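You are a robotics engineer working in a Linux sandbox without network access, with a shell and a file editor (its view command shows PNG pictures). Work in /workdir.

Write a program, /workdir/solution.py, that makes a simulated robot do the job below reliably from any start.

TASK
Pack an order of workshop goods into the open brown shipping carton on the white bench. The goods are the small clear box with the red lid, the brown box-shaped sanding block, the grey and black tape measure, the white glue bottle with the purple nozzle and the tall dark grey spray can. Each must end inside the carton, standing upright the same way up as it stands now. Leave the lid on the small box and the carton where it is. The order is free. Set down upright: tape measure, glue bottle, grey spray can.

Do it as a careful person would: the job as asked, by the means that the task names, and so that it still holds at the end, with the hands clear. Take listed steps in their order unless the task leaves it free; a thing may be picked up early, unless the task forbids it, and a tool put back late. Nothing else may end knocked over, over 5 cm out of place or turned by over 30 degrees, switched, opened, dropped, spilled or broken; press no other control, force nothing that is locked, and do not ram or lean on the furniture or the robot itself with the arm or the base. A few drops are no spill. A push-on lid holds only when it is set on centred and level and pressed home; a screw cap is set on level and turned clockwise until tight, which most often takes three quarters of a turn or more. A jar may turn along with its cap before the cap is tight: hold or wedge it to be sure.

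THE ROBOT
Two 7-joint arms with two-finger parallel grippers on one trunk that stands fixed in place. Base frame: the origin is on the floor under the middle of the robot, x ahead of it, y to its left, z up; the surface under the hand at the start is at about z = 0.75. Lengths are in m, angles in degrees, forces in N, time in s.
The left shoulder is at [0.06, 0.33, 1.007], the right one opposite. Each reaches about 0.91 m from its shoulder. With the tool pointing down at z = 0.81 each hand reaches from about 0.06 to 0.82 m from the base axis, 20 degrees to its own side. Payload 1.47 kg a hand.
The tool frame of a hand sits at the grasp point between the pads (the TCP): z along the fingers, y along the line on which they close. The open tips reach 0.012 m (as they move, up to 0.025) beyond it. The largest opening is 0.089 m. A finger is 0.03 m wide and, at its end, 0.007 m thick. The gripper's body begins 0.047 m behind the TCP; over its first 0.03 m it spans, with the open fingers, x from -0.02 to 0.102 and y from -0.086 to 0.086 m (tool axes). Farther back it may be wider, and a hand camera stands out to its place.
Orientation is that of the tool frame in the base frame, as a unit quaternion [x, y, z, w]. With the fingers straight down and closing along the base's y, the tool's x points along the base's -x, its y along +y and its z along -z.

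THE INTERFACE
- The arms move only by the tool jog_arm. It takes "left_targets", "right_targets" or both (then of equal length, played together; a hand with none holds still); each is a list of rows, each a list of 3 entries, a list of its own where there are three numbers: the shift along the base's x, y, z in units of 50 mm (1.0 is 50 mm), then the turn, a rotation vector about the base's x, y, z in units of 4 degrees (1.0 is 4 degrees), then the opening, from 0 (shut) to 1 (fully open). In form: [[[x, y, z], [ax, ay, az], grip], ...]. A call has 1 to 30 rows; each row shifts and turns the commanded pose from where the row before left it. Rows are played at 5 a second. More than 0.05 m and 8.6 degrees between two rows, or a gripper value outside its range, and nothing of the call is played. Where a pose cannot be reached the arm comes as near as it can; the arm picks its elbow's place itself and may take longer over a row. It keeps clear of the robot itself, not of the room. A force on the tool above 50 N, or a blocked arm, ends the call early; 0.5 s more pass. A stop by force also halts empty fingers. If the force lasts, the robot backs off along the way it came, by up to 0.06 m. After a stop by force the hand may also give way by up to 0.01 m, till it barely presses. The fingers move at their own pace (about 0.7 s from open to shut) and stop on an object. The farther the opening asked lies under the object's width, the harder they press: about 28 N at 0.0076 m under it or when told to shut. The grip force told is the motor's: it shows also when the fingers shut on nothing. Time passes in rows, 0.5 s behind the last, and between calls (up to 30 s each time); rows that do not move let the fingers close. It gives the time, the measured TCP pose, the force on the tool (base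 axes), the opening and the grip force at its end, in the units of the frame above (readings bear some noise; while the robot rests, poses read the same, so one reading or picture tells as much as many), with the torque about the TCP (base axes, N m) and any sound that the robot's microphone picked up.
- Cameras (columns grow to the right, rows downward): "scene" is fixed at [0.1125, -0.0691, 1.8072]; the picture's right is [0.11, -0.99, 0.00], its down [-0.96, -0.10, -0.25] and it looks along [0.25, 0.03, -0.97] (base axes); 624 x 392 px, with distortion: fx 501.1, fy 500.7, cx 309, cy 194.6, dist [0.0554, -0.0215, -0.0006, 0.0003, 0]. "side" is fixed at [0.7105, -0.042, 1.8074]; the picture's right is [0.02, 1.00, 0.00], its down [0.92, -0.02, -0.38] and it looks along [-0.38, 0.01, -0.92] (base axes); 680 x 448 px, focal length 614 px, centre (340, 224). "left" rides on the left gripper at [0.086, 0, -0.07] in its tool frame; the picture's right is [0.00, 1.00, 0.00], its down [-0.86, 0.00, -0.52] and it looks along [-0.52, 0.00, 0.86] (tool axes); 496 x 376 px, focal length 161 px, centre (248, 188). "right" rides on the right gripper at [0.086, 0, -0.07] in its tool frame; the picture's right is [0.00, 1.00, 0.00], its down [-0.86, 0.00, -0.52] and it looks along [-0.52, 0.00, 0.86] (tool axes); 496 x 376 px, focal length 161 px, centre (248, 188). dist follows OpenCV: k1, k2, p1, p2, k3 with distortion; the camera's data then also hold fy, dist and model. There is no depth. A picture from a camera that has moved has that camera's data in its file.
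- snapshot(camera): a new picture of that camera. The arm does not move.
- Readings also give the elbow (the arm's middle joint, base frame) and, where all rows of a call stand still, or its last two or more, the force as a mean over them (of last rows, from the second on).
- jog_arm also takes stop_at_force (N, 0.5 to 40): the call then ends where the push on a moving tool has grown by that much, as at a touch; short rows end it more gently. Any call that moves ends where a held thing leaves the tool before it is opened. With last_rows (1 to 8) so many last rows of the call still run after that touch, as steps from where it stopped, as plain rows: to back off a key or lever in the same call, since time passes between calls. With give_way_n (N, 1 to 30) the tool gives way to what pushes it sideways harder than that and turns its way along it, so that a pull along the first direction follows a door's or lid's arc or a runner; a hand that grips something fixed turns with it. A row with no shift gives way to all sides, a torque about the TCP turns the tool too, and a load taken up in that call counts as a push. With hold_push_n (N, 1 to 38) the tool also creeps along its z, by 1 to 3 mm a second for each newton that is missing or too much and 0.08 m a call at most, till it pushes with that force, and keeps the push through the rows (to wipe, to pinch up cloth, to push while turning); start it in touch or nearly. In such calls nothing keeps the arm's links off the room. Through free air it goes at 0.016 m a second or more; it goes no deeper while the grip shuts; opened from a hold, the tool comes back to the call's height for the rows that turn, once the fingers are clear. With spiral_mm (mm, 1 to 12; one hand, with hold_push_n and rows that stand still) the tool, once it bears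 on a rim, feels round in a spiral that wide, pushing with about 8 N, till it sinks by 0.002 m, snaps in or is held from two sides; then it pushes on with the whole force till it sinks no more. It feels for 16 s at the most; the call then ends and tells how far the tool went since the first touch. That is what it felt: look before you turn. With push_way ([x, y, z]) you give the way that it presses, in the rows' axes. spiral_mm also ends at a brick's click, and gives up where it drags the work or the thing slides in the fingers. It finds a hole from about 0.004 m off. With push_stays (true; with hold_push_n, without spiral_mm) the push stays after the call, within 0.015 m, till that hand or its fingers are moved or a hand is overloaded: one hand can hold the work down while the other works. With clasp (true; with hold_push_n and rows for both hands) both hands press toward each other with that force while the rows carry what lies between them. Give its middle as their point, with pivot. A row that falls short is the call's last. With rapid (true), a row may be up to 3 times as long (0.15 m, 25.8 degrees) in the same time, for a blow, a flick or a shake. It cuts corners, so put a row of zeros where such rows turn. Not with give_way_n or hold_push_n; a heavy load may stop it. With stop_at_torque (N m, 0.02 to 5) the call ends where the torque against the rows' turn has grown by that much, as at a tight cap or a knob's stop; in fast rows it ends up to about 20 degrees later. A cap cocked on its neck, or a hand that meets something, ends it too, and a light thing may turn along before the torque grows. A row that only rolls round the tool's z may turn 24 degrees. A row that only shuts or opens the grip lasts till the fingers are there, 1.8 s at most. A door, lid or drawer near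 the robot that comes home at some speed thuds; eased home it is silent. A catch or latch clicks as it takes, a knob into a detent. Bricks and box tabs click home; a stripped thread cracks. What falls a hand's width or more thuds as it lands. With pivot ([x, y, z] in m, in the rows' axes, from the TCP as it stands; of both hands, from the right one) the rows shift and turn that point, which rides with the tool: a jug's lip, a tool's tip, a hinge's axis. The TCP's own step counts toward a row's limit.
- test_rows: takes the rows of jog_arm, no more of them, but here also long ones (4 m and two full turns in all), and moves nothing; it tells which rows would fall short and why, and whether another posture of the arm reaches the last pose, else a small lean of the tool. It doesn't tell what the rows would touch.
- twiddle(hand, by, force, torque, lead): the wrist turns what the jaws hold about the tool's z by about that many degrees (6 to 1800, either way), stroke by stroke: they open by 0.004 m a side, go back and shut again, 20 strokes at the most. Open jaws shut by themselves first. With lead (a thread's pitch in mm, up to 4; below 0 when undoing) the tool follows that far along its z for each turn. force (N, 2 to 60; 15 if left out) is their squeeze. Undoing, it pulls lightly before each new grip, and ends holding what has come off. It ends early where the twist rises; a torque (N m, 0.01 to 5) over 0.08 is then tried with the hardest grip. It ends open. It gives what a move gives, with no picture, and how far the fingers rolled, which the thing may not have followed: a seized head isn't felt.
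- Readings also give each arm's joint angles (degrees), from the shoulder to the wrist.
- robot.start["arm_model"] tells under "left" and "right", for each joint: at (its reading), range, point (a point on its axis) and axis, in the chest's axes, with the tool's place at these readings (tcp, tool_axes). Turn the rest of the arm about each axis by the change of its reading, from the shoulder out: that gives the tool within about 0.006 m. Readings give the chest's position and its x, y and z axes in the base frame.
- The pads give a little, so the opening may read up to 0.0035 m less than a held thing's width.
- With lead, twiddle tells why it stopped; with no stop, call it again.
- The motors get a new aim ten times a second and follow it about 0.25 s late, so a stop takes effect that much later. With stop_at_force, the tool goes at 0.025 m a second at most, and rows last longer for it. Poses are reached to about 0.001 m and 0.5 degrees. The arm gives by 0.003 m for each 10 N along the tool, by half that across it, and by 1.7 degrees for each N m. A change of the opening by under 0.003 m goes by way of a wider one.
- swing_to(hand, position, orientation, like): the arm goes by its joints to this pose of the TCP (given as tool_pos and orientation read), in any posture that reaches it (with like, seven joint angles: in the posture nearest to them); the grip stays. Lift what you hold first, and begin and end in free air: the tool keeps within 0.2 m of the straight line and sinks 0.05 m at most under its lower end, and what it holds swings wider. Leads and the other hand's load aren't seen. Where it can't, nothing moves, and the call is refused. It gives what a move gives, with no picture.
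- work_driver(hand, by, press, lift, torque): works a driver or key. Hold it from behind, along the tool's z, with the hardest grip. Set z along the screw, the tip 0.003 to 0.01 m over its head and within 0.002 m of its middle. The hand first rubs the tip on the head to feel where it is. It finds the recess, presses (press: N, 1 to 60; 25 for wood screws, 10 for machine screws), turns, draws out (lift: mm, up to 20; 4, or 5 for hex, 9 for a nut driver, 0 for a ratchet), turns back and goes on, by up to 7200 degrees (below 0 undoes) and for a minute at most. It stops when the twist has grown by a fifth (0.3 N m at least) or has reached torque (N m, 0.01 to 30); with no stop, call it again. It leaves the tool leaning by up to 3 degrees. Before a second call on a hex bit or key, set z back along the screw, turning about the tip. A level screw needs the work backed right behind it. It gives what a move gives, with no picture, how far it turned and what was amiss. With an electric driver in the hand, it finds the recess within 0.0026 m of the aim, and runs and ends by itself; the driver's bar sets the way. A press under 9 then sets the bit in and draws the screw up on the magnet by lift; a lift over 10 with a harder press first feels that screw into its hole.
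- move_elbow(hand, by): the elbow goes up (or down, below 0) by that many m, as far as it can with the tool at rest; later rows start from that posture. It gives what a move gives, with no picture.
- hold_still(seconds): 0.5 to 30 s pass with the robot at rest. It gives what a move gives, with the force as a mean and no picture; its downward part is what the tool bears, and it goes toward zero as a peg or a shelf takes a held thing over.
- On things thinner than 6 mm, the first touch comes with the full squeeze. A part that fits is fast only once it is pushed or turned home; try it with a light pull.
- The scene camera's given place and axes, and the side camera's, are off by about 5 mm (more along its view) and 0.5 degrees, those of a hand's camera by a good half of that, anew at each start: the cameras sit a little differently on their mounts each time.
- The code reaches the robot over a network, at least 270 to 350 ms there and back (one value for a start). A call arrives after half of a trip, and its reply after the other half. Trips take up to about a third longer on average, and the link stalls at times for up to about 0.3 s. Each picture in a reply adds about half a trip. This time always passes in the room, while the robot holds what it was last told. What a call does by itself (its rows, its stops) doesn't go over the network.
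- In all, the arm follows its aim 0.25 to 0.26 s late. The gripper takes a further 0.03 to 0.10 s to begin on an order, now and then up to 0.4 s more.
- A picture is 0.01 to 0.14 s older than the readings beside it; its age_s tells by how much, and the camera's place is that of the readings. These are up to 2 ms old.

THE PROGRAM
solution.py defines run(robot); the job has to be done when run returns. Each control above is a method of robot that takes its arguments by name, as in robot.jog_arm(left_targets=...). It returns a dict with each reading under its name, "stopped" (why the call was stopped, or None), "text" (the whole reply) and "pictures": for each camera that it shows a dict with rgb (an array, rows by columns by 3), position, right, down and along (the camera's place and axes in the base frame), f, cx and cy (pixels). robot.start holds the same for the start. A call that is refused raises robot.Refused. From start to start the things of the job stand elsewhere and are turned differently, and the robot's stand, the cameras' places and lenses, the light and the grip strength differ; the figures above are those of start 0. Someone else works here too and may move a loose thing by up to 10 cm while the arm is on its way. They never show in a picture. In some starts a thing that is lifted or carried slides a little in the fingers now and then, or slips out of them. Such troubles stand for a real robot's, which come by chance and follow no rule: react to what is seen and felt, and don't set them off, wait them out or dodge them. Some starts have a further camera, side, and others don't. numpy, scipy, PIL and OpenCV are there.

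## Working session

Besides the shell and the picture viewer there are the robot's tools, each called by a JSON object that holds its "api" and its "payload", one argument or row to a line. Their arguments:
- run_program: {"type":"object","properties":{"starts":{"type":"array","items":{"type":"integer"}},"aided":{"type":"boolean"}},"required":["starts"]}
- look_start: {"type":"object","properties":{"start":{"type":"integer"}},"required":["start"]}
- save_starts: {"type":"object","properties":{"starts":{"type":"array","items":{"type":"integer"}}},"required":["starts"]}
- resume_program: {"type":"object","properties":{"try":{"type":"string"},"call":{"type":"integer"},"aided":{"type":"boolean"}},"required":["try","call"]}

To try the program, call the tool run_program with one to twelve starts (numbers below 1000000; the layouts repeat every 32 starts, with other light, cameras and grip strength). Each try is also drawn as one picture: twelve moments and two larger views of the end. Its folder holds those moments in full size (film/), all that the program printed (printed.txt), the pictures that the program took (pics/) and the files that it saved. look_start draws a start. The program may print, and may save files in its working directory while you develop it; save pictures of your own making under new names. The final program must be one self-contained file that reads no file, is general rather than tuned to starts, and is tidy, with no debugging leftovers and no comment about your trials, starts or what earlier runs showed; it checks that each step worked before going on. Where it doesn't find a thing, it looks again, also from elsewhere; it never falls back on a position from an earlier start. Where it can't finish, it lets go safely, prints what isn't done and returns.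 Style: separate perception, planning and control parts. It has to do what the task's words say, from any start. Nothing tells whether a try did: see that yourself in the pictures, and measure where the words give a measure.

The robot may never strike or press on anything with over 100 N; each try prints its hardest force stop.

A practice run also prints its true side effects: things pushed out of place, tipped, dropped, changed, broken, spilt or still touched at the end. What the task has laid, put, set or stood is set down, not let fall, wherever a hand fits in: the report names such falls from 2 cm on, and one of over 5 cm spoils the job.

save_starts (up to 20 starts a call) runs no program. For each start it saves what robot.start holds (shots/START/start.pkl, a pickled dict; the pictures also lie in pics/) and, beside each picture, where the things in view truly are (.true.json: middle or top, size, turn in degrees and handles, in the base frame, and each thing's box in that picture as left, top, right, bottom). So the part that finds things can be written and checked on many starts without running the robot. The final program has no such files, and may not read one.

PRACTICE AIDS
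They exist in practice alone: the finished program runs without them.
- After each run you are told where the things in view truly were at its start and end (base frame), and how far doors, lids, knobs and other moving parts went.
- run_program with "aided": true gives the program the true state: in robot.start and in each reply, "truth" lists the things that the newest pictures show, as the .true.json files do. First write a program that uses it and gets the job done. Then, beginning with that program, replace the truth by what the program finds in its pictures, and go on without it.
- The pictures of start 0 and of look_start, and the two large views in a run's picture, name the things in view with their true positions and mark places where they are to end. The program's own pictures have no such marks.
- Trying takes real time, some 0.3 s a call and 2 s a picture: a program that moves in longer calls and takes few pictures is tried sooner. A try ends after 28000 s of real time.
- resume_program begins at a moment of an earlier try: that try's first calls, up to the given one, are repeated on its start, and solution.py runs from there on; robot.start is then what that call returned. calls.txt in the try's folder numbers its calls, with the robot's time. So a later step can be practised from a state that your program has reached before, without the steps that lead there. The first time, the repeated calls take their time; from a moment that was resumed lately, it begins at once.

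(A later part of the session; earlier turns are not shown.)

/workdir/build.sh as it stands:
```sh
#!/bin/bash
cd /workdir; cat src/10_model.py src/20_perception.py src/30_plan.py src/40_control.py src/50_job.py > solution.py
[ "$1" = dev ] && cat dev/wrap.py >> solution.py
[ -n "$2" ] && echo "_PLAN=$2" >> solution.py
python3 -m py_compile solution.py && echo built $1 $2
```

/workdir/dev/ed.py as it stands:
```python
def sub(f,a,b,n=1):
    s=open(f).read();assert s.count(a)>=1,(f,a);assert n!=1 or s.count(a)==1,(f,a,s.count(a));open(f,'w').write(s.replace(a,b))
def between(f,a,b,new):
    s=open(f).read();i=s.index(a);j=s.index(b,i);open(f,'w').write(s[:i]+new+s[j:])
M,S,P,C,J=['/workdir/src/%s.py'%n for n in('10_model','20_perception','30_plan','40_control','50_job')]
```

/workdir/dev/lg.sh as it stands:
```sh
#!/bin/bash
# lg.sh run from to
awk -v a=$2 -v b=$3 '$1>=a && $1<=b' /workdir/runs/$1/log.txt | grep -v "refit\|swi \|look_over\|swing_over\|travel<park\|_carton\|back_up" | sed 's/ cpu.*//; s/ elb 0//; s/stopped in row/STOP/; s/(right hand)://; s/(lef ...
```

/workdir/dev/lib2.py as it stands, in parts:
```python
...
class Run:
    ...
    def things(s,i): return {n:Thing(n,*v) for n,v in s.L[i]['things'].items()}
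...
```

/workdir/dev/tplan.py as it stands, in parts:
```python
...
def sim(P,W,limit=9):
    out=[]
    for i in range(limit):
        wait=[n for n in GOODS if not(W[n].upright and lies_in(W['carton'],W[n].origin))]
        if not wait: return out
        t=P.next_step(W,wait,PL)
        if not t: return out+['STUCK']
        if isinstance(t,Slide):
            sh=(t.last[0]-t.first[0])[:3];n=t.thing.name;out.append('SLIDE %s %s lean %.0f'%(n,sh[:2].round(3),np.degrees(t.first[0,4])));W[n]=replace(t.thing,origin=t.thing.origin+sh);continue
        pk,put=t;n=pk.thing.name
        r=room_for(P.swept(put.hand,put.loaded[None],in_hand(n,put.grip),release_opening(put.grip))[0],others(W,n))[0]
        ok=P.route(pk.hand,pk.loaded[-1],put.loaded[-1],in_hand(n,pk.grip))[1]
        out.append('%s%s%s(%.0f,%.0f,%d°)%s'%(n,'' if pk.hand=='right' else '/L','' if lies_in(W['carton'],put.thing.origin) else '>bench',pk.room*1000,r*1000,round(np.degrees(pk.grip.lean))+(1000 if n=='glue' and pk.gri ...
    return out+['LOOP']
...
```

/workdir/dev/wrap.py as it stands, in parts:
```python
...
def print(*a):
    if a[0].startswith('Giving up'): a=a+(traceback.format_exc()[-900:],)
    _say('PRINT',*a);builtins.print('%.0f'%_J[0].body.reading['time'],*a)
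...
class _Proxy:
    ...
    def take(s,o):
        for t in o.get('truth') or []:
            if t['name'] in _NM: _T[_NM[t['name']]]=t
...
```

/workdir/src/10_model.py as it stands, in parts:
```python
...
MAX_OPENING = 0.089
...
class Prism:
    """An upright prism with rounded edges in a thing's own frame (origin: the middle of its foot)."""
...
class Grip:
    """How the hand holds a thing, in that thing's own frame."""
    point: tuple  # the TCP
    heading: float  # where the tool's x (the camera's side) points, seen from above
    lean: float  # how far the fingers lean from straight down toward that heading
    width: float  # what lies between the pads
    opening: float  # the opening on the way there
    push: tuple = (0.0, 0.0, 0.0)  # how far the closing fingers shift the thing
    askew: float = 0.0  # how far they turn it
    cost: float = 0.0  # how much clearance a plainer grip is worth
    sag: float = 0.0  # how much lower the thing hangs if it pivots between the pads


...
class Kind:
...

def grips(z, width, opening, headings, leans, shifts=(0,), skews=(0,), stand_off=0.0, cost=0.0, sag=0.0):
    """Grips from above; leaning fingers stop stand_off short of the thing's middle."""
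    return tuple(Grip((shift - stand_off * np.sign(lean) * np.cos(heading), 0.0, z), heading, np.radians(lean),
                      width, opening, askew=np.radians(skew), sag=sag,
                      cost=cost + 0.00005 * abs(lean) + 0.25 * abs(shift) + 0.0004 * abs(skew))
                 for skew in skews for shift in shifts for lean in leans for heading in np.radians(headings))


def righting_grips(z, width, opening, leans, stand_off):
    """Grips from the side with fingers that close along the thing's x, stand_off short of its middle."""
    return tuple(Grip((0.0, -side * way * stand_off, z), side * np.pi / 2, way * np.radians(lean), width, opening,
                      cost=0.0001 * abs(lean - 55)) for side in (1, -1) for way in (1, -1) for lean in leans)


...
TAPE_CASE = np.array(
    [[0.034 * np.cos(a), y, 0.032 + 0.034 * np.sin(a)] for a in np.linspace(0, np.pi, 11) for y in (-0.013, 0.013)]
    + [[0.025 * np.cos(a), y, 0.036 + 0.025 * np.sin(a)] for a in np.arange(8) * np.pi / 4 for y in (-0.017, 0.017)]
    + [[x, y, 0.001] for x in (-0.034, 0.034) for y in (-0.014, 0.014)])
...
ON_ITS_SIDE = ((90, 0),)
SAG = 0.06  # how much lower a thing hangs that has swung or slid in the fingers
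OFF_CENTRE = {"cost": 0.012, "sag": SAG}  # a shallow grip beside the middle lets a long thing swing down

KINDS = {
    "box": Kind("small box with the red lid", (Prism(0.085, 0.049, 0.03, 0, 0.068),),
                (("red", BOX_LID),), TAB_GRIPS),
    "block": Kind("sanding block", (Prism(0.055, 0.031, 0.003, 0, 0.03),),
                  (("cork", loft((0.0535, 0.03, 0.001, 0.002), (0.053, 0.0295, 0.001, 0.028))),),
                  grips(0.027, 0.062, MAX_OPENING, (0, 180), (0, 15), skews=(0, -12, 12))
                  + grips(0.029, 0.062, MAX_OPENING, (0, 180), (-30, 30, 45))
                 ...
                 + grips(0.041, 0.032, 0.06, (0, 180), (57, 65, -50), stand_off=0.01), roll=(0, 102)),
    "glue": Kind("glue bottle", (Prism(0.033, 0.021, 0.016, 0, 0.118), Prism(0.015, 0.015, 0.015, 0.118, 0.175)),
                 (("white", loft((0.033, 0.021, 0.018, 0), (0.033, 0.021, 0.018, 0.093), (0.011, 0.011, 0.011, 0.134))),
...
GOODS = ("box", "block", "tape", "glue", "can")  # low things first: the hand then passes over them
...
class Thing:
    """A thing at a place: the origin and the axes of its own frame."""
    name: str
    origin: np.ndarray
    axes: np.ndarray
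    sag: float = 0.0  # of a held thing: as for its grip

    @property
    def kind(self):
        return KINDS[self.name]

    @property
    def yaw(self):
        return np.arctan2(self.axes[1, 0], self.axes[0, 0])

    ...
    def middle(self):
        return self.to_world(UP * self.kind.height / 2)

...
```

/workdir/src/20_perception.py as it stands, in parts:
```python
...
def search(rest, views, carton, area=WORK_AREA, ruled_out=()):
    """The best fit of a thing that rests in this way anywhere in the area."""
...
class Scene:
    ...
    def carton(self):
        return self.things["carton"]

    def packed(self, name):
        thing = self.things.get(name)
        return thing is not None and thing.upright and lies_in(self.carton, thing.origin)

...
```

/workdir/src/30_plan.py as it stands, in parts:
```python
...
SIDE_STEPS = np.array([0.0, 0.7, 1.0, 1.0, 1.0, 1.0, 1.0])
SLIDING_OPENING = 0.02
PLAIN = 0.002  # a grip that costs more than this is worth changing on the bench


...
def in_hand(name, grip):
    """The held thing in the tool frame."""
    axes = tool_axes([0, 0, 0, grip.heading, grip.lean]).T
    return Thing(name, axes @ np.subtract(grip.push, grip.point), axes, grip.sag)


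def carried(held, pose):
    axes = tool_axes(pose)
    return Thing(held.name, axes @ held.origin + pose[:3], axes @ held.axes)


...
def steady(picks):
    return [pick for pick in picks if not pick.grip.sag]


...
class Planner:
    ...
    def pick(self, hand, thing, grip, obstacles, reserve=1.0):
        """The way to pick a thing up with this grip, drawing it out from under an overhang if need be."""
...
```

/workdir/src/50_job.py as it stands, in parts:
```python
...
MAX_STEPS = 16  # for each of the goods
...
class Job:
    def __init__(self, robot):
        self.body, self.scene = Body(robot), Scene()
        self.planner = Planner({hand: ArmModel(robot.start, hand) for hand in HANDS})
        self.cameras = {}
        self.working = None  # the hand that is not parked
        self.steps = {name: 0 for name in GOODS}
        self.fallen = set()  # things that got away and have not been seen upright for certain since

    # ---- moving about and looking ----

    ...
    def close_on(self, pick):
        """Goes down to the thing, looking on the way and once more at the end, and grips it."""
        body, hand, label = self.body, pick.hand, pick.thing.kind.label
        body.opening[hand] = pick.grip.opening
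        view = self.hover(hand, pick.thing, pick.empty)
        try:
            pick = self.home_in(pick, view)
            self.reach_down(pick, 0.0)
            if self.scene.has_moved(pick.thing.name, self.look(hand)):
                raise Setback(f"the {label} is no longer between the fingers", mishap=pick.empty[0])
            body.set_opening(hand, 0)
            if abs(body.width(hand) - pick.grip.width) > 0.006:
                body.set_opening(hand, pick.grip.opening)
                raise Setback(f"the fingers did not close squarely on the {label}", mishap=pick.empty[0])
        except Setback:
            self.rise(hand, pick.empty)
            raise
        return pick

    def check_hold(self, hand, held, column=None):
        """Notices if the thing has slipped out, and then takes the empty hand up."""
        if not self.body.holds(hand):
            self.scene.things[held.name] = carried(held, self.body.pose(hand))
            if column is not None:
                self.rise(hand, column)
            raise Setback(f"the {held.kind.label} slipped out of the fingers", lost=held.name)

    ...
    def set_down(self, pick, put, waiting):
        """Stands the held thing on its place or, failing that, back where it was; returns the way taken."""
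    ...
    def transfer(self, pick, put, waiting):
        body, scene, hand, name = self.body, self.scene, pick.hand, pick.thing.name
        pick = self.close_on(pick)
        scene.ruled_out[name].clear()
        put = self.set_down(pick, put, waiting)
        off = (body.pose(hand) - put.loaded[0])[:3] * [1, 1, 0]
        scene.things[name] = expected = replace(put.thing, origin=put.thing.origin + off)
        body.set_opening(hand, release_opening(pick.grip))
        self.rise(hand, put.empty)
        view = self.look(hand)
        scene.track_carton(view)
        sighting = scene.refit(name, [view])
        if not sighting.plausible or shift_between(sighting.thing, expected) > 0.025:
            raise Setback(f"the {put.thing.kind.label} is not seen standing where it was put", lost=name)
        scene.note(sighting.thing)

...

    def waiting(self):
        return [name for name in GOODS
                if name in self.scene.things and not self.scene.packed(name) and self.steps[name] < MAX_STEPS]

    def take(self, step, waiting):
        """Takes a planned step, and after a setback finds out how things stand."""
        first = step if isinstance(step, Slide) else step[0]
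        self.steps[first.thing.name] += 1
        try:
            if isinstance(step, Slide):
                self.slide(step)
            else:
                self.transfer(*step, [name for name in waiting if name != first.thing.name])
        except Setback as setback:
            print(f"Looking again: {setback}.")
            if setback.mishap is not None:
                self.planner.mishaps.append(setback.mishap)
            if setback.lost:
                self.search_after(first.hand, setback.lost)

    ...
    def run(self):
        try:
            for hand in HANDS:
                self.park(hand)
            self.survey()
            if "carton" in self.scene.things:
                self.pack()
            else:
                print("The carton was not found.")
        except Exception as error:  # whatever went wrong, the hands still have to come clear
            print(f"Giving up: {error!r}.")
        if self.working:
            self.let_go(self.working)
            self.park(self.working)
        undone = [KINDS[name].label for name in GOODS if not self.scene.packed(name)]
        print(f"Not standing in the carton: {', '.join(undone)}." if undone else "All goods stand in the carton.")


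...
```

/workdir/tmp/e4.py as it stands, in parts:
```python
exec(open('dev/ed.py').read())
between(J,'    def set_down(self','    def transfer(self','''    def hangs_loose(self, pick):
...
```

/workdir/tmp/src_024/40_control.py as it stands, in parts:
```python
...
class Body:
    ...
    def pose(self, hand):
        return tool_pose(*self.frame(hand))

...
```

```bash
cd /workdir; dev/lg.sh 027_start37 185 335 190 | grep -v "nearby\|pic\|travel<hover\|rise<"; grep -h "FAKE" -A7 runs/027_start37/log.txt | sed 's/  */ /g' | cut -c1-130
```

```text
185 jog r set_opening<transfer [ 0.637 -0.19 0.816] [-9. 0.] w 0.0651 F [0.6, -0.8, -0.7] elb 1 
189 next_step right block(0.341,-0.119,10)[e -2,-0,-0] room 21 lean 0 pose [ 0.341 -0.119 0.777 0.382 0. ] -> right block(0.575,-0.209,-174)[e 232,-90,-4] room 12 lean 0 pose [ 0.575 -0.209 
200 jog r reach_down<home_in [ 0.342 -0.118 0.856] [23. 0.] w 0.0888 F [-0.3, 0.3, 0.4] 
209 jog r reach_down<close_on [ 0.342 -0.118 0.775] [22. 0.] w 0.0888 F [-0.4, 0.0, 0.0] 
214 has_moved False block(0.342,-0.118,10)[e -1,1,-0] q0.67 c0.9
214 jog r set_opening<close_on [ 0.343 -0.118 0.776] [22. 0.] w 0.0684 F [-0.4, 0.2, -0.5] 
216 jog r set_opening<close_on [ 0.343 -0.118 0.776] [22. 0.] w 0.0887 F [-0.4, -0.5, -0.7] 
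221 PRINT Looking again: the fingers did not close squarely on the sanding block.
221 next_step right block(0.342,-0.118,10)[e -0,0,-1] room 19 lean 0 pose [ 0.342 -0.118 0.777 -2.763 0. ] -> right block(0.575,-0.209,-174)[e 233,-91,-5] room 12 lean 0 pose [ 0.575 -0.209 
233 jog r reach_down<home_in [ 0.345 -0.118 0.855] [-157. 0.] w 0.0887 F [0.2, 0.5, -0.2] 
243 jog r reach_down<close_on [ 0.344 -0.118 0.778] [-156. -0.] w 0.0887 F [-0.9, 0.8, 0.7] 
248 has_moved False block(0.344,-0.118,12)[e 2,-0,1] q0.77 c1.0
248 jog r set_opening<close_on [ 0.344 -0.118 0.779] [-156. -0.] w 0.0692 F [0.0, -0.9, 2.9] 
250 jog r set_opening<close_on [ 0.344 -0.117 0.778] [-156. -0.] w 0.0886 F [-0.2, -0.3, -0.3] 
254 PRINT Looking again: the fingers did not close squarely on the sanding block.
254 next_step right block(0.344,-0.118,12)[e 1,-0,-1] room 21 lean 0 pose [ 0.344 -0.118 0.777 0.423 0. ] -> right block(0.575,-0.209,6)[e 232,-91,-7] room 12 lean 0 pose [ 0.575 -0.209 0.78
267 jog r reach_down<home_in [ 0.341 -0.117 0.854] [26. 0.] w 0.0886 F [0.1, -0.7, 0.5] 
276 jog r reach_down<close_on [ 0.342 -0.117 0.777] [25. -0.] w 0.0886 F [0.4, -0.4, 0.4] 
281 has_moved False block(0.342,-0.117,13)[e -1,1,-0] q0.69 c0.9
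281 jog r set_opening<close_on [ 0.342 -0.116 0.778] [25. -0.] w 0.0684 F [0.3, -0.4, 0.6] 
283 jog r set_opening<close_on [ 0.342 -0.116 0.778] [25. -0.] w 0.0886 F [-0.6, -0.6, 0.0] 
288 PRINT Looking again: the fingers did not close squarely on the sanding block.
288 next_step right block(0.342,-0.117,13)[e -0,0,-2] room 11 lean 0 pose [ 0.342 -0.117 0.777 -2.92 0. ] -> right block(0.575,-0.209,-174)[e 233,-92,-9] room 12 lean 0 pose [ 0.575 -0.209 0
301 jog r reach_down<home_in [ 0.344 -0.118 0.855] [-167. -0.] w 0.0886 F [-0.8, 0.6, -0.3] 
310 jog r reach_down<close_on [ 0.344 -0.116 0.777] [-166. 0.] w 0.0886 F [-0.3, -0.2, 0.5] 
315 has_moved False block(0.344,-0.117,13)[e 2,0,-2] q0.71 c1.0
315 jog r set_opening<close_on [ 0.344 -0.116 0.778] [-166. 0.] w 0.0623 F [-0.5, 0.1, 0.1] 
321 jog r travel<set_down [ 0.512 -0.183 1.042] [58. -0.] w 0.0623 F [0.4, -0.2, 0.2] 
328 jog r travel<set_down [ 0.576 -0.209 1.042] [ 6. -0.] w 0.0623 F [-0.5, 0.5, -0.7] 
331 jog r touch_down<lower [ 0.575 -0.209 0.805] [6. 0.] w 0.0623 F [0.0, -0.1, -0.5] 
105 FAKE loose box
105 jog r touch_down<lower [ 0.35 -0.43 0.831] [91. -0.] w 0.05 F [0.0, 0.2, -0.8] elb 0 
115 jog r touch_down<lower [ 0.351 -0.43 0.811] [91. 0.] w 0.05 F [1.2, -0.1, -0.8] elb 0 stopped in row 16 (right hand): the forc
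119 jog r set_opening<transfer [ 0.35 -0.429 0.812] [91. 0.] w 0.0647 F [-0.1, 0.2, 0.1] elb 0 
121 jog r rise<transfer [ 0.351 -0.43 1.075] [91. -0.] w 0.0647 F [0.2, -0.4, 1.1] elb 1 
124 pic 9 right transfer<take<pack
124 track_carton carton(0.668,-0.217,156)[e -2,-0,0] cpu 0.0
124 refit box(0.349,-0.338,91)[e -1,-2,0] q0.64 c1.0 cpu 0.0
--
450 FAKE loose glue
450 jog r rise<travel [ 0.727 -0.298 1.175] [127. -35.] w 0.0413 F [0.1, 0.6, -2.0] elb 1 
451 jog r travel<put_back [ 0.442 -0.108 1.175] [-10. -35.] w 0.0413 F [-0.1, 0.4, -2.8] elb 0 
458 jog r travel<put_back [0.491 0.124 1.116] [-113. -35.] w 0.0413 F [0.7, 0.6, -3.0] elb 0 
464 jog r touch_down<lower [0.493 0.122 0.871] [-113. -35.] w 0.0413 F [-0.5, -0.6, -3.2] elb 1 
475 jog r touch_down<lower [0.493 0.122 0.851] [-113. -35.] w 0.0413 F [-0.5, 0.1, -1.4] elb 1 stopped in row 17 (right hand): the
479 jog r set_opening<transfer [0.492 0.122 0.851] [-113. -35.] w 0.0572 F [-0.6, 0.1, -0.2] elb 1 
480 jog r rise<transfer [0.491 0.123 1.115] [-113. -35.] w 0.0572 F [0.7, 0.1, -0.1] elb 0 
```

```bash
cd /workdir && cat > dev/skews.py <<'EOF'
import re,sys,glob,numpy as np
for d in sorted(sum((glob.glob('/workdir/runs/'+a) for a in sys.argv[1:]),[])):
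    out=[];cur=None
    for l in (open(d+'/log.txt') if glob.glob(d+'/log.txt') else []):
        m=re.search(r'next_step (\w+) (\w+)\([-\d.]+,[-\d.]+,(-?\d+)\).*? lean (-?\d+) pose \[(.*?)\] ->',l)
        if m:
            p=[float(x) for x in m[5].split()];sk=(np.degrees(p[3])-int(m[3])+45)%90-45
            cur=(m[2],round(sk),p[2]) if m[2] in('block','tape','glue') and abs(sk)>5 and not(m[2]=='glue' and p[2]>0.88) else None
        m=re.search(r'set_opening<close_on .* w ([\d.]+)',l)
        if m and cur: out.append('%s/%d:%s'%(cur[0],cur[1],m[1]));cur=None
    if out: print(d.split('/')[-1],' '.join(out))
EOF
python3 dev/skews.py '01*' '02*'
```

```text
015_start11 block/12:0.0625
015_start24 block/-12:0.062
015_start3 block/12:0.0645
015_start4 block/-12:0.0648
016_start20 block/-12:0.063
016_start6 block/-12:0.0669
016_start8 block/-12:0.0625 block/-12:0.0647
018_start12 glue/15:0.0435
018_start24 block/-12:0.0635 glue/15:0.0439
018_start25 glue/-15:0.0437
018_start7 glue/-15:0.0439
020_start15 block/-12:0.0643 glue/-15:0.0435
020_start25 glue/-15:0.0436
020_start39 glue/-15:0.0444
020_start4 block/-12:0.0633
020_start57 glue/-15:0.0438
025_start19 block/-12:0.0627
025_start42 glue/15:0.0445
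026_start40 block/-12:0.0635
026_start42 block/-12:0.0672 glue/15:0.0439
026_start52 block/-13:0.0624 glue/15:0.0451
027_start37 block/12:0.0684 block/12:0.0692 block/12:0.0684
```

```bash
cd /workdir && cat > tmp/e5.py <<'EOF'
exec(open('dev/ed.py').read())
sub(M,'''    sag: float = 0.0  # how much lower the thing hangs if it pivots between the pads
''','''    steady: bool = True  # if not, the thing may stay askew or swing down between the pads
''')
between(M,'def grips(z,','def righting_grips','''def grips(z, width, opening, headings, leans, shifts=(0,), skews=(0,), stand_off=0.0, cost=0.0, steady=True):
    """Grips from above; leaning fingers stop stand_off short of the thing's middle."""
    return tuple(Grip((shift - stand_off * np.sign(lean) * np.cos(heading), 0.0, z), heading, np.radians(lean),
                      width, opening, askew=np.radians(skew), steady=steady,
                      cost=cost + 0.00005 * abs(lean) + 0.25 * abs(shift) + 0.0004 * abs(skew) + 0.012 * (not steady))
                 for skew in skews for shift in shifts for lean in leans for heading in np.radians(headings))


''')
between(M,'                  grips(0.027, 0.062','    "glue": Kind','''                  grips(0.027, 0.062, MAX_OPENING, (0, 180), (0, 15))
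                  + grips(0.029, 0.062, MAX_OPENING, (0, 180), (-30, 30, 45))
                  + grips(0.027, 0.062, MAX_OPENING, (0, 180), (0, 15), skews=(-12, 12), steady=False)
                  + grips(0.027, 0.062, MAX_OPENING, (0, 180), (0, 15), (-0.025, 0.025), (0, -12, 12), steady=False)
                  + grips(0.029, 0.062, MAX_OPENING, (0, 180), (-30, 30, 45), (-0.035, 0.035), steady=False)),
    "tape": Kind("tape measure", (Prism(0.036, 0.016, 0.004, 0, 0.067),), (("black", TAPE_CASE),),
                 grips(0.048, 0.032, 0.06, (0, 180), (0, 15, 30), (0, -0.015, 0.015))
                 + grips(0.048, 0.032, 0.06, (0, 180), (0, 15, 30), (0, -0.015, 0.015), (-20, 20), steady=False)
                 + grips(0.045, 0.032, 0.06, (0, 180), (-30, 45), (0, -0.015, 0.015))
                 + grips(0.036, 0.071, MAX_OPENING, (90, 270), (0, 15, -15, 30, -30), cost=0.008),
                 ON_ITS_SIDE, righting_grips(0.036, 0.071, MAX_OPENING, (45, 55, 65), 0.012)
                 + grips(0.041, 0.032, 0.06, (0, 180), (57, 65, -50), stand_off=0.01), roll=(0, 102)),
''')
between(M,'SAG = 0.06','\nKINDS = {','')
sub(M,'''    sag: float = 0.0  # of a held thing: as for its grip
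''','''    sag: float = 0.0  # how much lower it may come to hang, if it is in a hand
''')
sub(P,'axes, grip.sag)','axes, 0.0 if grip.steady else SAG)')
sub(P,'if not pick.grip.sag]','if pick.grip.steady]')
sub(P,'SLIDING_OPENING = 0.02\n','SLIDING_OPENING = 0.02\nSAG = 0.06  # how much lower a thing hangs that has swung or slid in the fingers\n')
sub(J,'''            if abs(body.width(hand) - pick.grip.width) > 0.006:''','''            if not -0.006 < body.width(hand) - pick.grip.width < 0.006 + 0.03 * abs(pick.grip.askew):''')
# re-setting of dropped things
sub(J,'''        self.fallen = set()  # things that got away and have not been seen upright for certain since
''','''        self.fallen = set()  # things that got away and have not been seen upright for certain since
        self.dropped = set()  # things that slipped out and have not been set down since
''')
sub(J,'''            self.scene.things[held.name] = carried(held, self.body.pose(hand))
''','''            self.scene.things[held.name] = carried(held, self.body.pose(hand))
            self.dropped.add(held.name)
''')
sub(J,'''        put = self.set_down(pick, put, waiting)
''','''        put = self.set_down(pick, put, waiting)
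        self.dropped.discard(name)
''')
between(J,'    def waiting(self):','    def take(self','''    def done(self, name):
        return self.scene.packed(name) and name not in self.dropped

    def waiting(self):
        return [name for name in GOODS
                if name in self.scene.things and not self.done(name) and self.steps[name] < MAX_STEPS]

''')
sub(J,'''        undone = [KINDS[name].label for name in GOODS if not self.scene.packed(name)]
        print(f"Not standing in the carton: {', '.join(undone)}." if undone else "All goods stand in the carton.")''',
'''        undone = [KINDS[name].label for name in GOODS if not self.done(name)]
        print(f"Not set upright in the carton: {', '.join(undone)}." if undone else "All goods stand in the carton.")''')
EOF
python3 tmp/e5.py && sed -i 's/if pk.grip.sag else/if not pk.grip.steady else/' dev/tplan.py && ./build.sh dev && awk 'length>120{print FILENAME": "FNR": "$0}' src/*; sed -n '/^ON_ITS_SIDE/,/^KINDS/p' src/10_model.py
(python3 dev/tplan.py 0 1 3 4 5 6 7 8 9 10 11 12 13 15 16 > tmp/p1.txt 2>&1 &  python3 dev/tplan.py 17 18 19 20 21 22 23 24 25 26 27 28 29 30 31 46 > tmp/p2.txt 2>&1; wait); cat tmp/p1.txt tmp/p2.txt | grep "bench\|SLIDE\|STUCK\|LOOP\|SAG\|route\|,[0-7],\|([0-7],"
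```

```text
built dev
ON_ITS_SIDE = ((90, 0),)

KINDS = {
3 block>bench(24,46,15°)!SAG block(25,24,-30°) tape(25,26,-30°) box(25,10,0°) glue/L>bench(25,47,1030°) glue(25,20,-1035°) can(25,24,0°) 58s
4 box(25,10,0°) block(20,12,0°) tape/L>bench(12,59,30°) tape(25,18,0°) glue/L>bench(25,35,1030°) glue(25,17,0°) can(25,18,0°) 30s
6 box(25,10,0°) block(20,16,0°) tape(25,18,0°) glue/L>bench(25,33,1030°) glue(25,20,-1035°) can(25,20,0°) 28s
8 box(25,13,0°) block>bench(24,27,15°)!SAG block(25,12,0°) tape(25,15,0°) glue(25,19,-1035°) can(25,18,15°) 22s
15 box(25,23,0°) block>bench(18,64,0°)!SAG block(25,7,0°) tape/L>bench(8,98,-30°) tape(25,13,0°) glue(25,20,-1035°) can(25,22,0°) 19s
18 box(25,23,0°) block(25,7,0°) tape(25,13,0°) glue(25,16,30°) can(25,22,30°) 20s
19 box(25,13,0°) block/L>bench(25,41,0°) block(25,11,0°) tape(25,15,0°) glue(25,21,-1035°) can(25,22,0°) 26s
20 box(25,23,0°) block>bench(12,34,45°) block(25,7,0°) tape(16,7,-15°) glue(19,17,1045°) can(25,19,15°) 19s
21 box(25,23,0°) SLIDE block [-0.047  0.009] lean -17 block(17,10,0°) tape(25,10,0°) glue(25,15,-1035°) can(25,21,30°) 25s
23 box(25,23,0°) block/L>bench(25,29,-30°) block(25,12,0°) tape(22,13,0°) glue(25,20,-1035°) can(25,22,30°) 22s
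24 box(25,23,0°) block/L>bench(25,40,0°) block(25,9,0°) tape/L>bench(21,39,-30°) tape(25,13,0°) glue(25,19,1030°) can(25,22,0°) 26s
25 box(24,10,0°) SLIDE block [-0.028  0.08 ] lean -17 block(12,8,30°) tape(25,18,0°) glue(15,19,1045°) can(25,22,15°) 35s
```

```bash
cd /workdir && ./build.sh dev "dict(seed=2,names=['tape','can','block','glue'],count=2,phases=['lower'])"
```

```text
built dev dict(seed=2,names=['tape','can','block','glue'],count=2,phases=['lower'])
```

{"api": "run_program", "payload": {
  "starts": [35,37,51,54,55],
  "aided": true
}}

```text
start 35: the program ran to its end; ended at 900 s after 352 calls; force stops 0; side effects: primer can tipped; primer can on the floor; picture: runs/028_start35/film.png
truly, at the start (base frame, m): peg box middle [0.35, -0.29, 0.78], turned -90.0 degrees; carton top [0.677, -0.204, 0.756], turned -170.0 degrees; sanding block middle [0.388, -0.109, 0.765], turned 86.0 degrees; tape measure middle [0.532, 0.094, 0.783], turned -74.0 degrees; glue bottle middle [0.527, 0.432, 0.837], turned -106.0 degrees; grey primer can middle [0.377, 0.065, 0.857], turned -29.0 degrees; lid middle [0.35, -0.29, 0.809], turned -90.0 degrees; measuring jug middle [0.685, 0.29, 0.822], turned -30.0 degrees; latex dish middle [0.7, 0.115, 0.775], turned -90.0 degrees; tiny coir wisp middle [0.266, -0.398, 0.754]; open cardboard box middle [0.674, -0.202, 0.86], turned -170.0 degrees; pale coir ply middle [0.415, -0.479, 0.752], its own corners [[0.246, -0.415, 0.752], [0.249, -0.514, 0.752], [0.582, -0.576, 0.752], [0.587, -0.393, 0.752]], 100% lying open; long coir sheet middle [0.425, -0.479, 0.751], its own corners [[0.226, -0.414, 0.751], [0.228, -0.514, 0.751], [0.622, -0.576, 0.751], [0.629, -0.396, 0.751]], 100%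 lying open
truly, at the end (base frame, m): carton top [0.677, -0.204, 0.756], turned -170.0 degrees; sanding block middle [0.609, -0.254, 0.771], turned 55.0 degrees; tape measure middle [0.752, -0.248, 0.789], turned -66.0 degrees; glue bottle middle [0.567, -0.148, 0.843], turned -60.0 degrees; grey primer can middle [0.31, -0.237, 0.026], turned 144.0 degrees; narrow coir offcut middle [0.305, -0.632, 0.753], its own corners [[0.263, -0.627, 0.753], [0.275, -0.659, 0.753], [0.343, -0.635, 0.753], [0.339, -0.608, 0.753]], 100% lying open; pointed coir offcut middle [0.267, -0.632, 0.751], its own corners [[0.189, -0.634, 0.751], [0.189, -0.64, 0.751], [0.347, -0.633, 0.751], [0.342, -0.604, 0.751]], 100% lying open; coir fluff middle [0.237, -0.733, 0.758]; shaggy coir mat middle [0.367, -0.718, 0.751], its own corners [[0.171, -0.682, 0.748], [0.178, -0.755, 0.749], [0.558, -0.761, 0.752], [0.563, -0.676, 0.752]], 100% lying open; pale coir ply middle [0.415, -0.479, 0.752], its own corners [[0.246, -0.415, 0.752], [0.249, -0.514, 0.752], [0.582, -0.576, 0.752], [0.587, -0.393, 0.752]], 100% lying open; long coir sheet middle [0.425, -0.479, 0.751], its own corners [[0.226, -0.414, 0.751], [0.228, -0.514, 0.751], [0.622, -0.576, 0.751], [0.629, -0.396, 0.751]], 100% lying open; tiny coir wisp middle [0.266, -0.398, 0.754]
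0 inject {'glue': ('lower', 0.65), 'block': ('lower', 0.45)}
112 Looking again: the sanding block slipped out of the fingers.
239 Looking again: the sanding block slipped out of the fingers.
526 Looking again: the spray can slipped out of the fingers.
900 Not set upright in the carton: spray can.

start 37: the program ran to its end; ended at 583 s after 186 calls; force stops 0; side effects: tape measure was dropped, not set down; primer can was dropped, not set down; tape measure was let fall 22 cm into its place; grey primer can was let fall 12 cm into its place; picture: runs/028_start37/film.png
truly, at the start (base frame, m): peg box middle [0.35, -0.34, 0.78], turned -90.0 degrees; carton top [0.67, -0.217, 0.756], turned -24.0 degrees; sanding block middle [0.343, -0.119, 0.765], turned -170.0 degrees; tape measure middle [0.35, -0.005, 0.783], turned 109.0 degrees; glue bottle middle [0.495, 0.133, 0.837], turned -114.0 degrees; grey primer can middle [0.41, 0.226, 0.857], turned -135.0 degrees; lid middle [0.35, -0.34, 0.809], turned -90.0 degrees; measuring jug middle [0.685, 0.24, 0.822], turned -30.0 degrees; latex dish middle [0.7, 0.065, 0.775], turned -90.0 degrees; open cardboard box middle [0.671, -0.221, 0.86], turned -24.0 degrees; tiny coir wisp middle [0.266, -0.448, 0.754]
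truly, at the end (base frame, m): peg box middle [0.731, -0.204, 0.786], turned 171.0 degrees; carton top [0.67, -0.217, 0.756], turned -24.0 degrees; sanding block middle [0.576, -0.208, 0.771], turned -174.0 degrees; tape measure middle [0.594, -0.133, 0.789], turned 156.0 degrees; glue bottle middle [0.734, -0.311, 0.843], turned 110.0 degrees; grey primer can middle [0.65, -0.299, 0.863], turned -132.0 degrees; narrow coir offcut middle [0.305, -0.682, 0.753], its own corners [[0.263, -0.677, 0.753], [0.275, -0.709, 0.753], [0.343, -0.685, 0.753], [0.339, -0.658, 0.753]], 100% lying open; pointed coir offcut middle [0.267, -0.682, 0.751], its own corners [[0.189, -0.684, 0.751], [0.189, -0.69, 0.751], [0.347, -0.683, 0.751], [0.342, -0.654, 0.751]], 100% lying open; pale coir ply middle [0.415, -0.529, 0.752], its own corners [[0.246, -0.465, 0.752], [0.249, -0.564, 0.752], [0.582, -0.626, 0.752], [0.587, -0.443, 0.752]], 100% lying open; tiny coir wisp middle [0.266, -0.448, 0.754]; long coir sheet middle [0.425, -0.529, 0.751], its own corners [[0.226, -0.464, 0.751], [0.228, -0.564, 0.751], [0.622, -0.626, 0.751], [0.629, -0.446, 0.751]], 100% lying open; coir fluff middle [0.237, -0.783, 0.758]; shaggy coir mat middle [0.367, -0.768, 0.751], its own corners [[0.171, -0.732, 0.748], [0.178, -0.805, 0.749], [0.558, -0.811, 0.752], [0.563, -0.726, 0.752]], 100% lying open
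0 inject {'can': ('lower', 0.66), 'tape': ('lower', 0.17)}
232 Looking again: the tape measure slipped out of the fingers.
377 Looking again: the spray can slipped out of the fingers.
484 Looking again: this grip on the tape measure lacks room.
509 Looking again: this grip on the tape measure lacks room.
583 All goods stand in the carton.

start 51: the program ran to its end; ended at 619 s after 220 calls; force stops 0; side effects: tape measure tipped; tape measure was dropped, not set down; picture: runs/028_start51/film.png
truly, at the start (base frame, m): peg box middle [0.35, -0.34, 0.78], turned -90.0 degrees; carton top [0.642, -0.2, 0.756], turned -177.0 degrees; sanding block middle [0.354, -0.183, 0.765], turned -164.0 degrees; tape measure middle [0.324, -0.024, 0.783], turned 141.0 degrees; glue bottle middle [0.345, 0.363, 0.837], turned 128.0 degrees; grey primer can middle [0.321, 0.097, 0.857], turned 51.0 degrees; lid middle [0.35, -0.34, 0.809], turned -90.0 degrees; open cardboard box middle [0.64, -0.197, 0.86], turned -177.0 degrees; tiny coir wisp middle [0.266, -0.448, 0.754]; measuring jug middle [0.685, 0.24, 0.822], turned -30.0 degrees
truly, at the end (base frame, m): peg box middle [0.702, -0.146, 0.786], turned -162.0 degrees; carton top [0.642, -0.2, 0.756], turned -177.0 degrees; sanding block middle [0.572, -0.243, 0.771], turned -132.0 degrees; tape measure middle [0.184, -0.071, 0.062], turned 46.0 degrees; glue bottle middle [0.558, -0.137, 0.843], turned 121.0 degrees; grey primer can middle [0.52, -0.184, 0.863], turned 54.0 degrees; narrow coir offcut middle [0.305, -0.682, 0.753], its own corners [[0.263, -0.677, 0.753], [0.275, -0.709, 0.753], [0.343, -0.685, 0.753], [0.339, -0.658, 0.753]], 100% lying open; pointed coir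 offcut middle [0.267, -0.682, 0.751], its own corners [[0.189, -0.684, 0.751], [0.189, -0.69, 0.751], [0.347, -0.683, 0.751], [0.342, -0.654, 0.751]], 100% lying open; tiny coir wisp middle [0.266, -0.448, 0.754]; pale coir ply middle [0.415, -0.529, 0.752], its own corners [[0.246, -0.465, 0.752], [0.249, -0.564, 0.752], [0.582, -0.626, 0.752], [0.587, -0.443, 0.752]], 100% lying open; long coir sheet middle [0.425, -0.529, 0.751], its own corners [[0.226, -0.464, 0.751], [0.228, -0.564, 0.751], [0.622, -0.626, 0.751], [0.629, -0.446, 0.751]], 100% lying open; coir fluff middle [0.237, -0.783, 0.758]; shaggy coir mat middle [0.367, -0.768, 0.751], its own corners [[0.171, -0.732, 0.748], [0.178, -0.805, 0.749], [0.558, -0.811, 0.752], [0.563, -0.726, 0.752]], 100% lying open
0 inject {'block': ('lower', 0.24), 'tape': ('lower', 0.59)}
183 Looking again: the sanding block slipped out of the fingers.
249 Looking again: the sanding block slipped out of the fingers.
364 Looking again: the tape measure slipped out of the fingers.
618 Not set upright in the carton: tape measure.

start 54: the program ran to its end; ended at 537 s after 176 calls; force stops 0; side effects: glue tipped; glue was dropped, not set down; sanding block was dropped, not set down; sanding block was let fall 13 cm into its place; glue bottle was let fall 24 cm into its place; picture: runs/028_start54/film.png
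truly, at the start (base frame, m): peg box middle [0.35, -0.34, 0.78], turned -90.0 degrees; carton top [0.62, -0.151, 0.756], turned -90.0 degrees; sanding block middle [0.39, -0.162, 0.765], turned 45.0 degrees; tape measure middle [0.399, -0.046, 0.783], turned -164.0 degrees; glue bottle middle [0.436, 0.163, 0.837], turned 33.0 degrees; grey primer can middle [0.437, 0.357, 0.857], turned 64.0 degrees; lid middle [0.35, -0.34, 0.809], turned -90.0 degrees; open cardboard box middle [0.617, -0.154, 0.86], turned -90.0 degrees; measuring jug middle [0.685, 0.24, 0.822], turned -30.0 degrees; tiny coir wisp middle [0.266, -0.448, 0.754]
truly, at the end (base frame, m): peg box middle [0.583, -0.217, 0.786], turned -105.0 degrees; carton top [0.62, -0.151, 0.756], turned -90.0 degrees; sanding block middle [0.683, -0.053, 0.771], turned 129.0 degrees; tape measure middle [0.678, -0.237, 0.789], turned 165.0 degrees; glue bottle middle [0.65, -0.133, 0.777], turned 52.0 degrees; grey primer can middle [0.558, -0.047, 0.863], turned 94.0 degrees; narrow coir offcut middle [0.305, -0.682, 0.753], its own corners [[0.263, -0.677, 0.753], [0.275, -0.709, 0.753], [0.343, -0.685, 0.753], [0.339, -0.658, 0.753]], 100% lying open; pointed coir offcut middle [0.267, -0.682, 0.751], its own corners [[0.189, -0.684, 0.751], [0.189, -0.69, 0.751], [0.347, -0.683, 0.751], [0.342, -0.654, 0.751]], 100% lying open; pale coir ply middle [0.415, -0.529, 0.752], its own corners [[0.246, -0.465, 0.752], [0.249, -0.564, 0.752], [0.582, -0.626, 0.752], [0.587, -0.443, 0.752]], 100% lying open; tiny coir wisp middle [0.266, -0.448, 0.754]; long coir sheet middle [0.425, -0.529, 0.751], its own corners [[0.226, -0.464, 0.751], [0.228, -0.564, 0.751], [0.622, -0.626, 0.751], [0.629, -0.446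, 0.751]], 100% lying open; coir fluff middle [0.237, -0.783, 0.758]; shaggy coir mat middle [0.367, -0.768, 0.751], its own corners [[0.171, -0.732, 0.748], [0.178, -0.805, 0.749], [0.558, -0.811, 0.752], [0.563, -0.726, 0.752]], 100% lying open
0 inject {'glue': ('lower', 0.36), 'block': ('lower', 0.54)}
181 Looking again: the sanding block slipped out of the fingers.
376 Looking again: the glue bottle slipped out of the fingers.
537 Not set upright in the carton: glue bottle.

start 55: the program ran to its end; ended at 604 s after 207 calls; force stops 0; side effects: glue tipped; glue was dropped, not set down; glue bottle was let fall 24 cm into its place; picture: runs/028_start55/film.png
truly, at the start (base frame, m): carton top [0.62, -0.201, 0.756], turned -90.0 degrees; sanding block middle [0.395, -0.25, 0.765], turned -179.0 degrees; tape measure middle [0.329, -0.04, 0.783], turned 81.0 degrees; glue bottle middle [0.511, 0.325, 0.837], turned -160.0 degrees; grey primer can middle [0.367, 0.043, 0.857], turned -4.0 degrees; measuring jug middle [0.685, 0.19, 0.822], turned -30.0 degrees; lid middle [0.35, -0.39, 0.809], turned -90.0 degrees; latex dish middle [0.7, 0.016, 0.775], turned -90.0 degrees; open cardboard box middle [0.617, -0.204, 0.86], turned -90.0 degrees; tiny coir wisp middle [0.266, -0.498, 0.754]; pale coir ply middle [0.415, -0.579, 0.752], its own corners [[0.246, -0.515, 0.752], [0.249, -0.614, 0.752], [0.582, -0.676, 0.752], [0.587, -0.493, 0.752]], 100% lying open; long coir sheet middle [0.425, -0.579, 0.751], its own corners [[0.226, -0.514, 0.751], [0.228, -0.614, 0.751], [0.622, -0.676, 0.751], [0.629, -0.496, 0.751]], 100% lying open
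truly, at the end (base frame, m): peg box middle [0.582, -0.256, 0.786], turned 74.0 degrees; carton top [0.62, -0.201, 0.756], turned -90.0 degrees; sanding block middle [0.69, -0.153, 0.771], turned -116.0 degrees; tape measure middle [0.679, -0.289, 0.789], turned -30.0 degrees; glue bottle middle [0.643, -0.081, 0.777], turned -81.0 degrees; grey primer can middle [0.652, -0.327, 0.863], turned -4.0 degrees; tiny coir wisp middle [0.266, -0.498, 0.754]; narrow coir offcut middle [0.305, -0.732, 0.753], its own corners [[0.263, -0.727, 0.753], [0.275, -0.759, 0.753], [0.343, -0.735, 0.753], [0.339, -0.708, 0.753]], 100% lying open; pointed coir offcut middle [0.267, -0.732, 0.751], its own corners [[0.189, -0.734, 0.751], [0.189, -0.74, 0.751], [0.347, -0.733, 0.751], [0.342, -0.704, 0.751]], 100% lying open; pale coir ply middle [0.415, -0.579, 0.752], its own corners [[0.246, -0.515, 0.752], [0.249, -0.614, 0.752], [0.582, -0.676, 0.752], [0.587, -0.493, 0.752]], 100% lying open; long coir sheet middle [0.425, -0.579, 0.751], its own corners [[0.226, -0.514, 0.751], [0.228, -0.614, 0.751], [0.622, -0.676, 0.751], [0.629, -0.496, 0.751]], 100% lying open
0 inject {'block': ('lower', 0.58), 'glue': ('lower', 0.31)}
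195 Looking again: the sanding block slipped out of the fingers.
441 Looking again: the glue bottle slipped out of the fingers.
604 Not set upright in the carton: glue bottle.
```

```bash
cd /workdir; for r in 35 37 51 54 55; do echo == $r; grep "next_step\|PRINT L\|left the tool\|INJECT\|set_opening<transfer\|find [a-z]*(" runs/028_start$r/log.txt | awk '$1>100' | sed 's/ cpu.*//; s/  */ /g; s/ pose \[[^]]*\]//g; s/ F \[.*stopped in/ /; s/(right hand).*//; s/(left hand).*//; s/ F \[.*//; s/\[e [-0-9,]*\]//g; s/Looking again: //; s/next_step //; s/jog //' | grep -v "set_opening" | cut -c1-140; done
```

```text
== 35
106 r rise<set_down [ 0.392 -0.085 0.932] [-81. 15.] w 0.0001  row 8 
112 PRINT the sanding block slipped out of the fingers.
132 find block(0.395,-0.112,100) q0.76 c2.3
132 right box(0.346,-0.290,91) room 25 lean 0 -> right box(0.728,-0.146,25) room 10 lean 0
197 right block(0.395,-0.112,100) room 25 lean 15 -> right block(0.430,0.240,180) room 25 lean 15
233 INJECT block lower 0.45 12 27
233 r touch_down<lower [0.405 0.24 0.993] [ 0. 15.] w 0.0  row 6 
239 PRINT the sanding block slipped out of the fingers.
256 find block(0.418,0.244,-3) q0.74 c4.0
256 right block(0.418,0.244,-3) room 25 lean 0 -> right block(0.609,-0.253,-125) room 15 lean 0
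324 right tape(0.530,0.095,106) room 25 lean 0 -> right tape(0.752,-0.248,115) room 18 lean 0
381 left glue(0.525,0.430,72) room 25 lean 30 -> left glue(0.430,0.220,80) room 25 lean 30
421 INJECT glue lower 0.65 18 28
431 right glue(0.431,0.220,80) room 18 lean -35 -> right glue(0.569,-0.152,130) room 20 lean -35
496 right can(0.375,0.063,0) room 25 lean 15 -> right can(0.688,-0.274,115) room 20 lean 15
526 r touch_down<lower [0.366 0.055 1.197] [-75. 15.] w 0.0  row 1 
526 PRINT the spray can slipped out of the fingers.
703 none
886 none
== 37
133 right block(0.341,-0.119,10) room 10 lean 0 -> right block(0.575,-0.209,-174) room 12 lean 0
186 right tape(0.348,-0.005,108) room 25 lean 30 -> right tape(0.600,-0.123,111) room 12 lean 30
219 INJECT tape lower 0.17 4 29
232 PRINT the tape measure slipped out of the fingers.
249 find tape(0.604,-0.102,110) q0.53 c3.5
249 right glue(0.493,0.133,60) room 25 lean -35 -> right glue(0.734,-0.307,-54) room 20 lean -35
323 right can(0.408,0.226,0) room 25 lean 0 -> right can(0.649,-0.300,66) room 11 lean 0
363 INJECT can lower 0.66 19 30
377 PRINT the spray can slipped out of the fingers.
396 find can(0.646,-0.304,0) q0.59 c2.8
396 right can(0.646,-0.304,0) room 13 lean 0 -> right can(0.649,-0.301,6) room 12 lean 0
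460 right tape(0.604,-0.102,110) room 3 lean 30 -> right tape(0.600,-0.123,126) room 11 lean 30
484 PRINT this grip on the tape measure lacks room.
484 right tape(0.606,-0.109,129) room 4 lean 30 -> right tape(0.430,0.020,100) room 25 lean 30
509 PRINT this grip on the tape measure lacks room.
509 right tape(0.609,-0.107,110) room 6 lean 30 -> right tape(0.596,-0.134,156) room 3 lean 30
559 none
570 none
== 51
133 left block(0.355,-0.184,-165) room 25 lean 0 -> left block(0.490,0.060,-160) room 25 lean 0
168 INJECT block lower 0.24 7 30
183 PRINT the sanding block slipped out of the fingers.
209 find block(0.473,0.058,25) q0.78 c3.2
209 right block(0.473,0.058,25) room 25 lean 0 -> right block(0.569,-0.243,-132) room 16 lean 0
245 r rise<set_down [0.472 0.059 1.035] [24. -0.] w 0.0003  row 12 
249 PRINT the sanding block slipped out of the fingers.
269 find block(0.467,0.056,-161) q0.86 c3.1
269 right block(0.467,0.056,-161) room 25 lean 0 -> right block(0.569,-0.245,48) room 17 lean 0
332 right tape(0.323,-0.025,142) room 25 lean 0 -> right tape(0.728,-0.244,138) room 15 lean 0
360 r rise<set_down [ 0.326 -0.022 0.99 ] [141. -0.] w 0.0  row 10 
364 PRINT the tape measure slipped out of the fingers.
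432 find tape(0.163,-0.016,-93,lying)[e -21,55,41 tilt90] q0.40 c1.2
432 right glue(0.344,0.362,-44) room 25 lean -35 -> right glue(0.557,-0.137,-57) room 21 lean -35
498 right can(0.319,0.095,0) room 25 lean 0 -> right can(0.516,-0.185,-177) room 11 lean 0
553 none
606 find tape(0.163,-0.014,-89,lying)[e -21,57,45 tilt90] q0.38 c1.3
606 none
== 54
132 right block(0.392,-0.163,46) room 15 lean 0 -> right block(0.640,-0.065,105) room 12 lean 0
166 INJECT block lower 0.54 15 29
181 PRINT the sanding block slipped out of the fingers.
201 find block(0.640,-0.066,105) q0.67 c3.8
201 right block(0.640,-0.066,105) room 14 lean 0 -> right block(0.641,-0.065,105) room 12 lean 0
260 right tape(0.401,-0.047,-171) room 25 lean 0 -> right tape(0.680,-0.238,165) room 12 lean 0
318 right glue(0.436,0.161,37) room 25 lean -35 -> right glue(0.565,-0.073,120) room 20 lean -35
362 INJECT glue lower 0.36 10 29
376 PRINT the glue bottle slipped out of the fingers.
396 find glue(0.651,-0.134,52,lying)[e 1,-1,-0 tilt90] q0.73 c3.5
396 right can(0.436,0.356,0) room 25 lean 30 -> right can(0.558,-0.045,45) room 10 lean 30
461 none
518 find glue(0.651,-0.134,52,lying)[e 1,-1,0 tilt90] q0.63 c4.3
518 none
== 55
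140 left block(0.397,-0.251,1) room 25 lean -30 -> left block(0.490,0.140,120) room 25 lean -30
181 INJECT block lower 0.58 17 30
195 PRINT the sanding block slipped out of the fingers.
221 find block(0.491,0.134,121) q0.61 c3.3
268 find tape(0.330,-0.042,87) q0.42 c3.8
268 right block(0.491,0.134,121) room 25 lean 0 -> right block(0.650,-0.116,-105) room 11 lean 0
327 right tape(0.330,-0.042,87) room 19 lean 0 -> right tape(0.679,-0.289,-30) room 15 lean 0
389 right glue(0.511,0.323,13) room 25 lean 45 -> right glue(0.565,-0.108,120) room 21 lean 45
427 INJECT glue lower 0.31 8 29
441 PRINT the glue bottle slipped out of the fingers.
461 find glue(0.645,-0.085,100,lying)[e 2,-4,1 tilt90] q0.50 c3.1
461 right can(0.366,0.039,0) room 25 lean 0 -> right can(0.652,-0.329,-90) room 7 lean 0
533 none
585 find glue(0.645,-0.085,100,lying)[e 2,-4,1 tilt90] q0.48 c3.5
585 none
```

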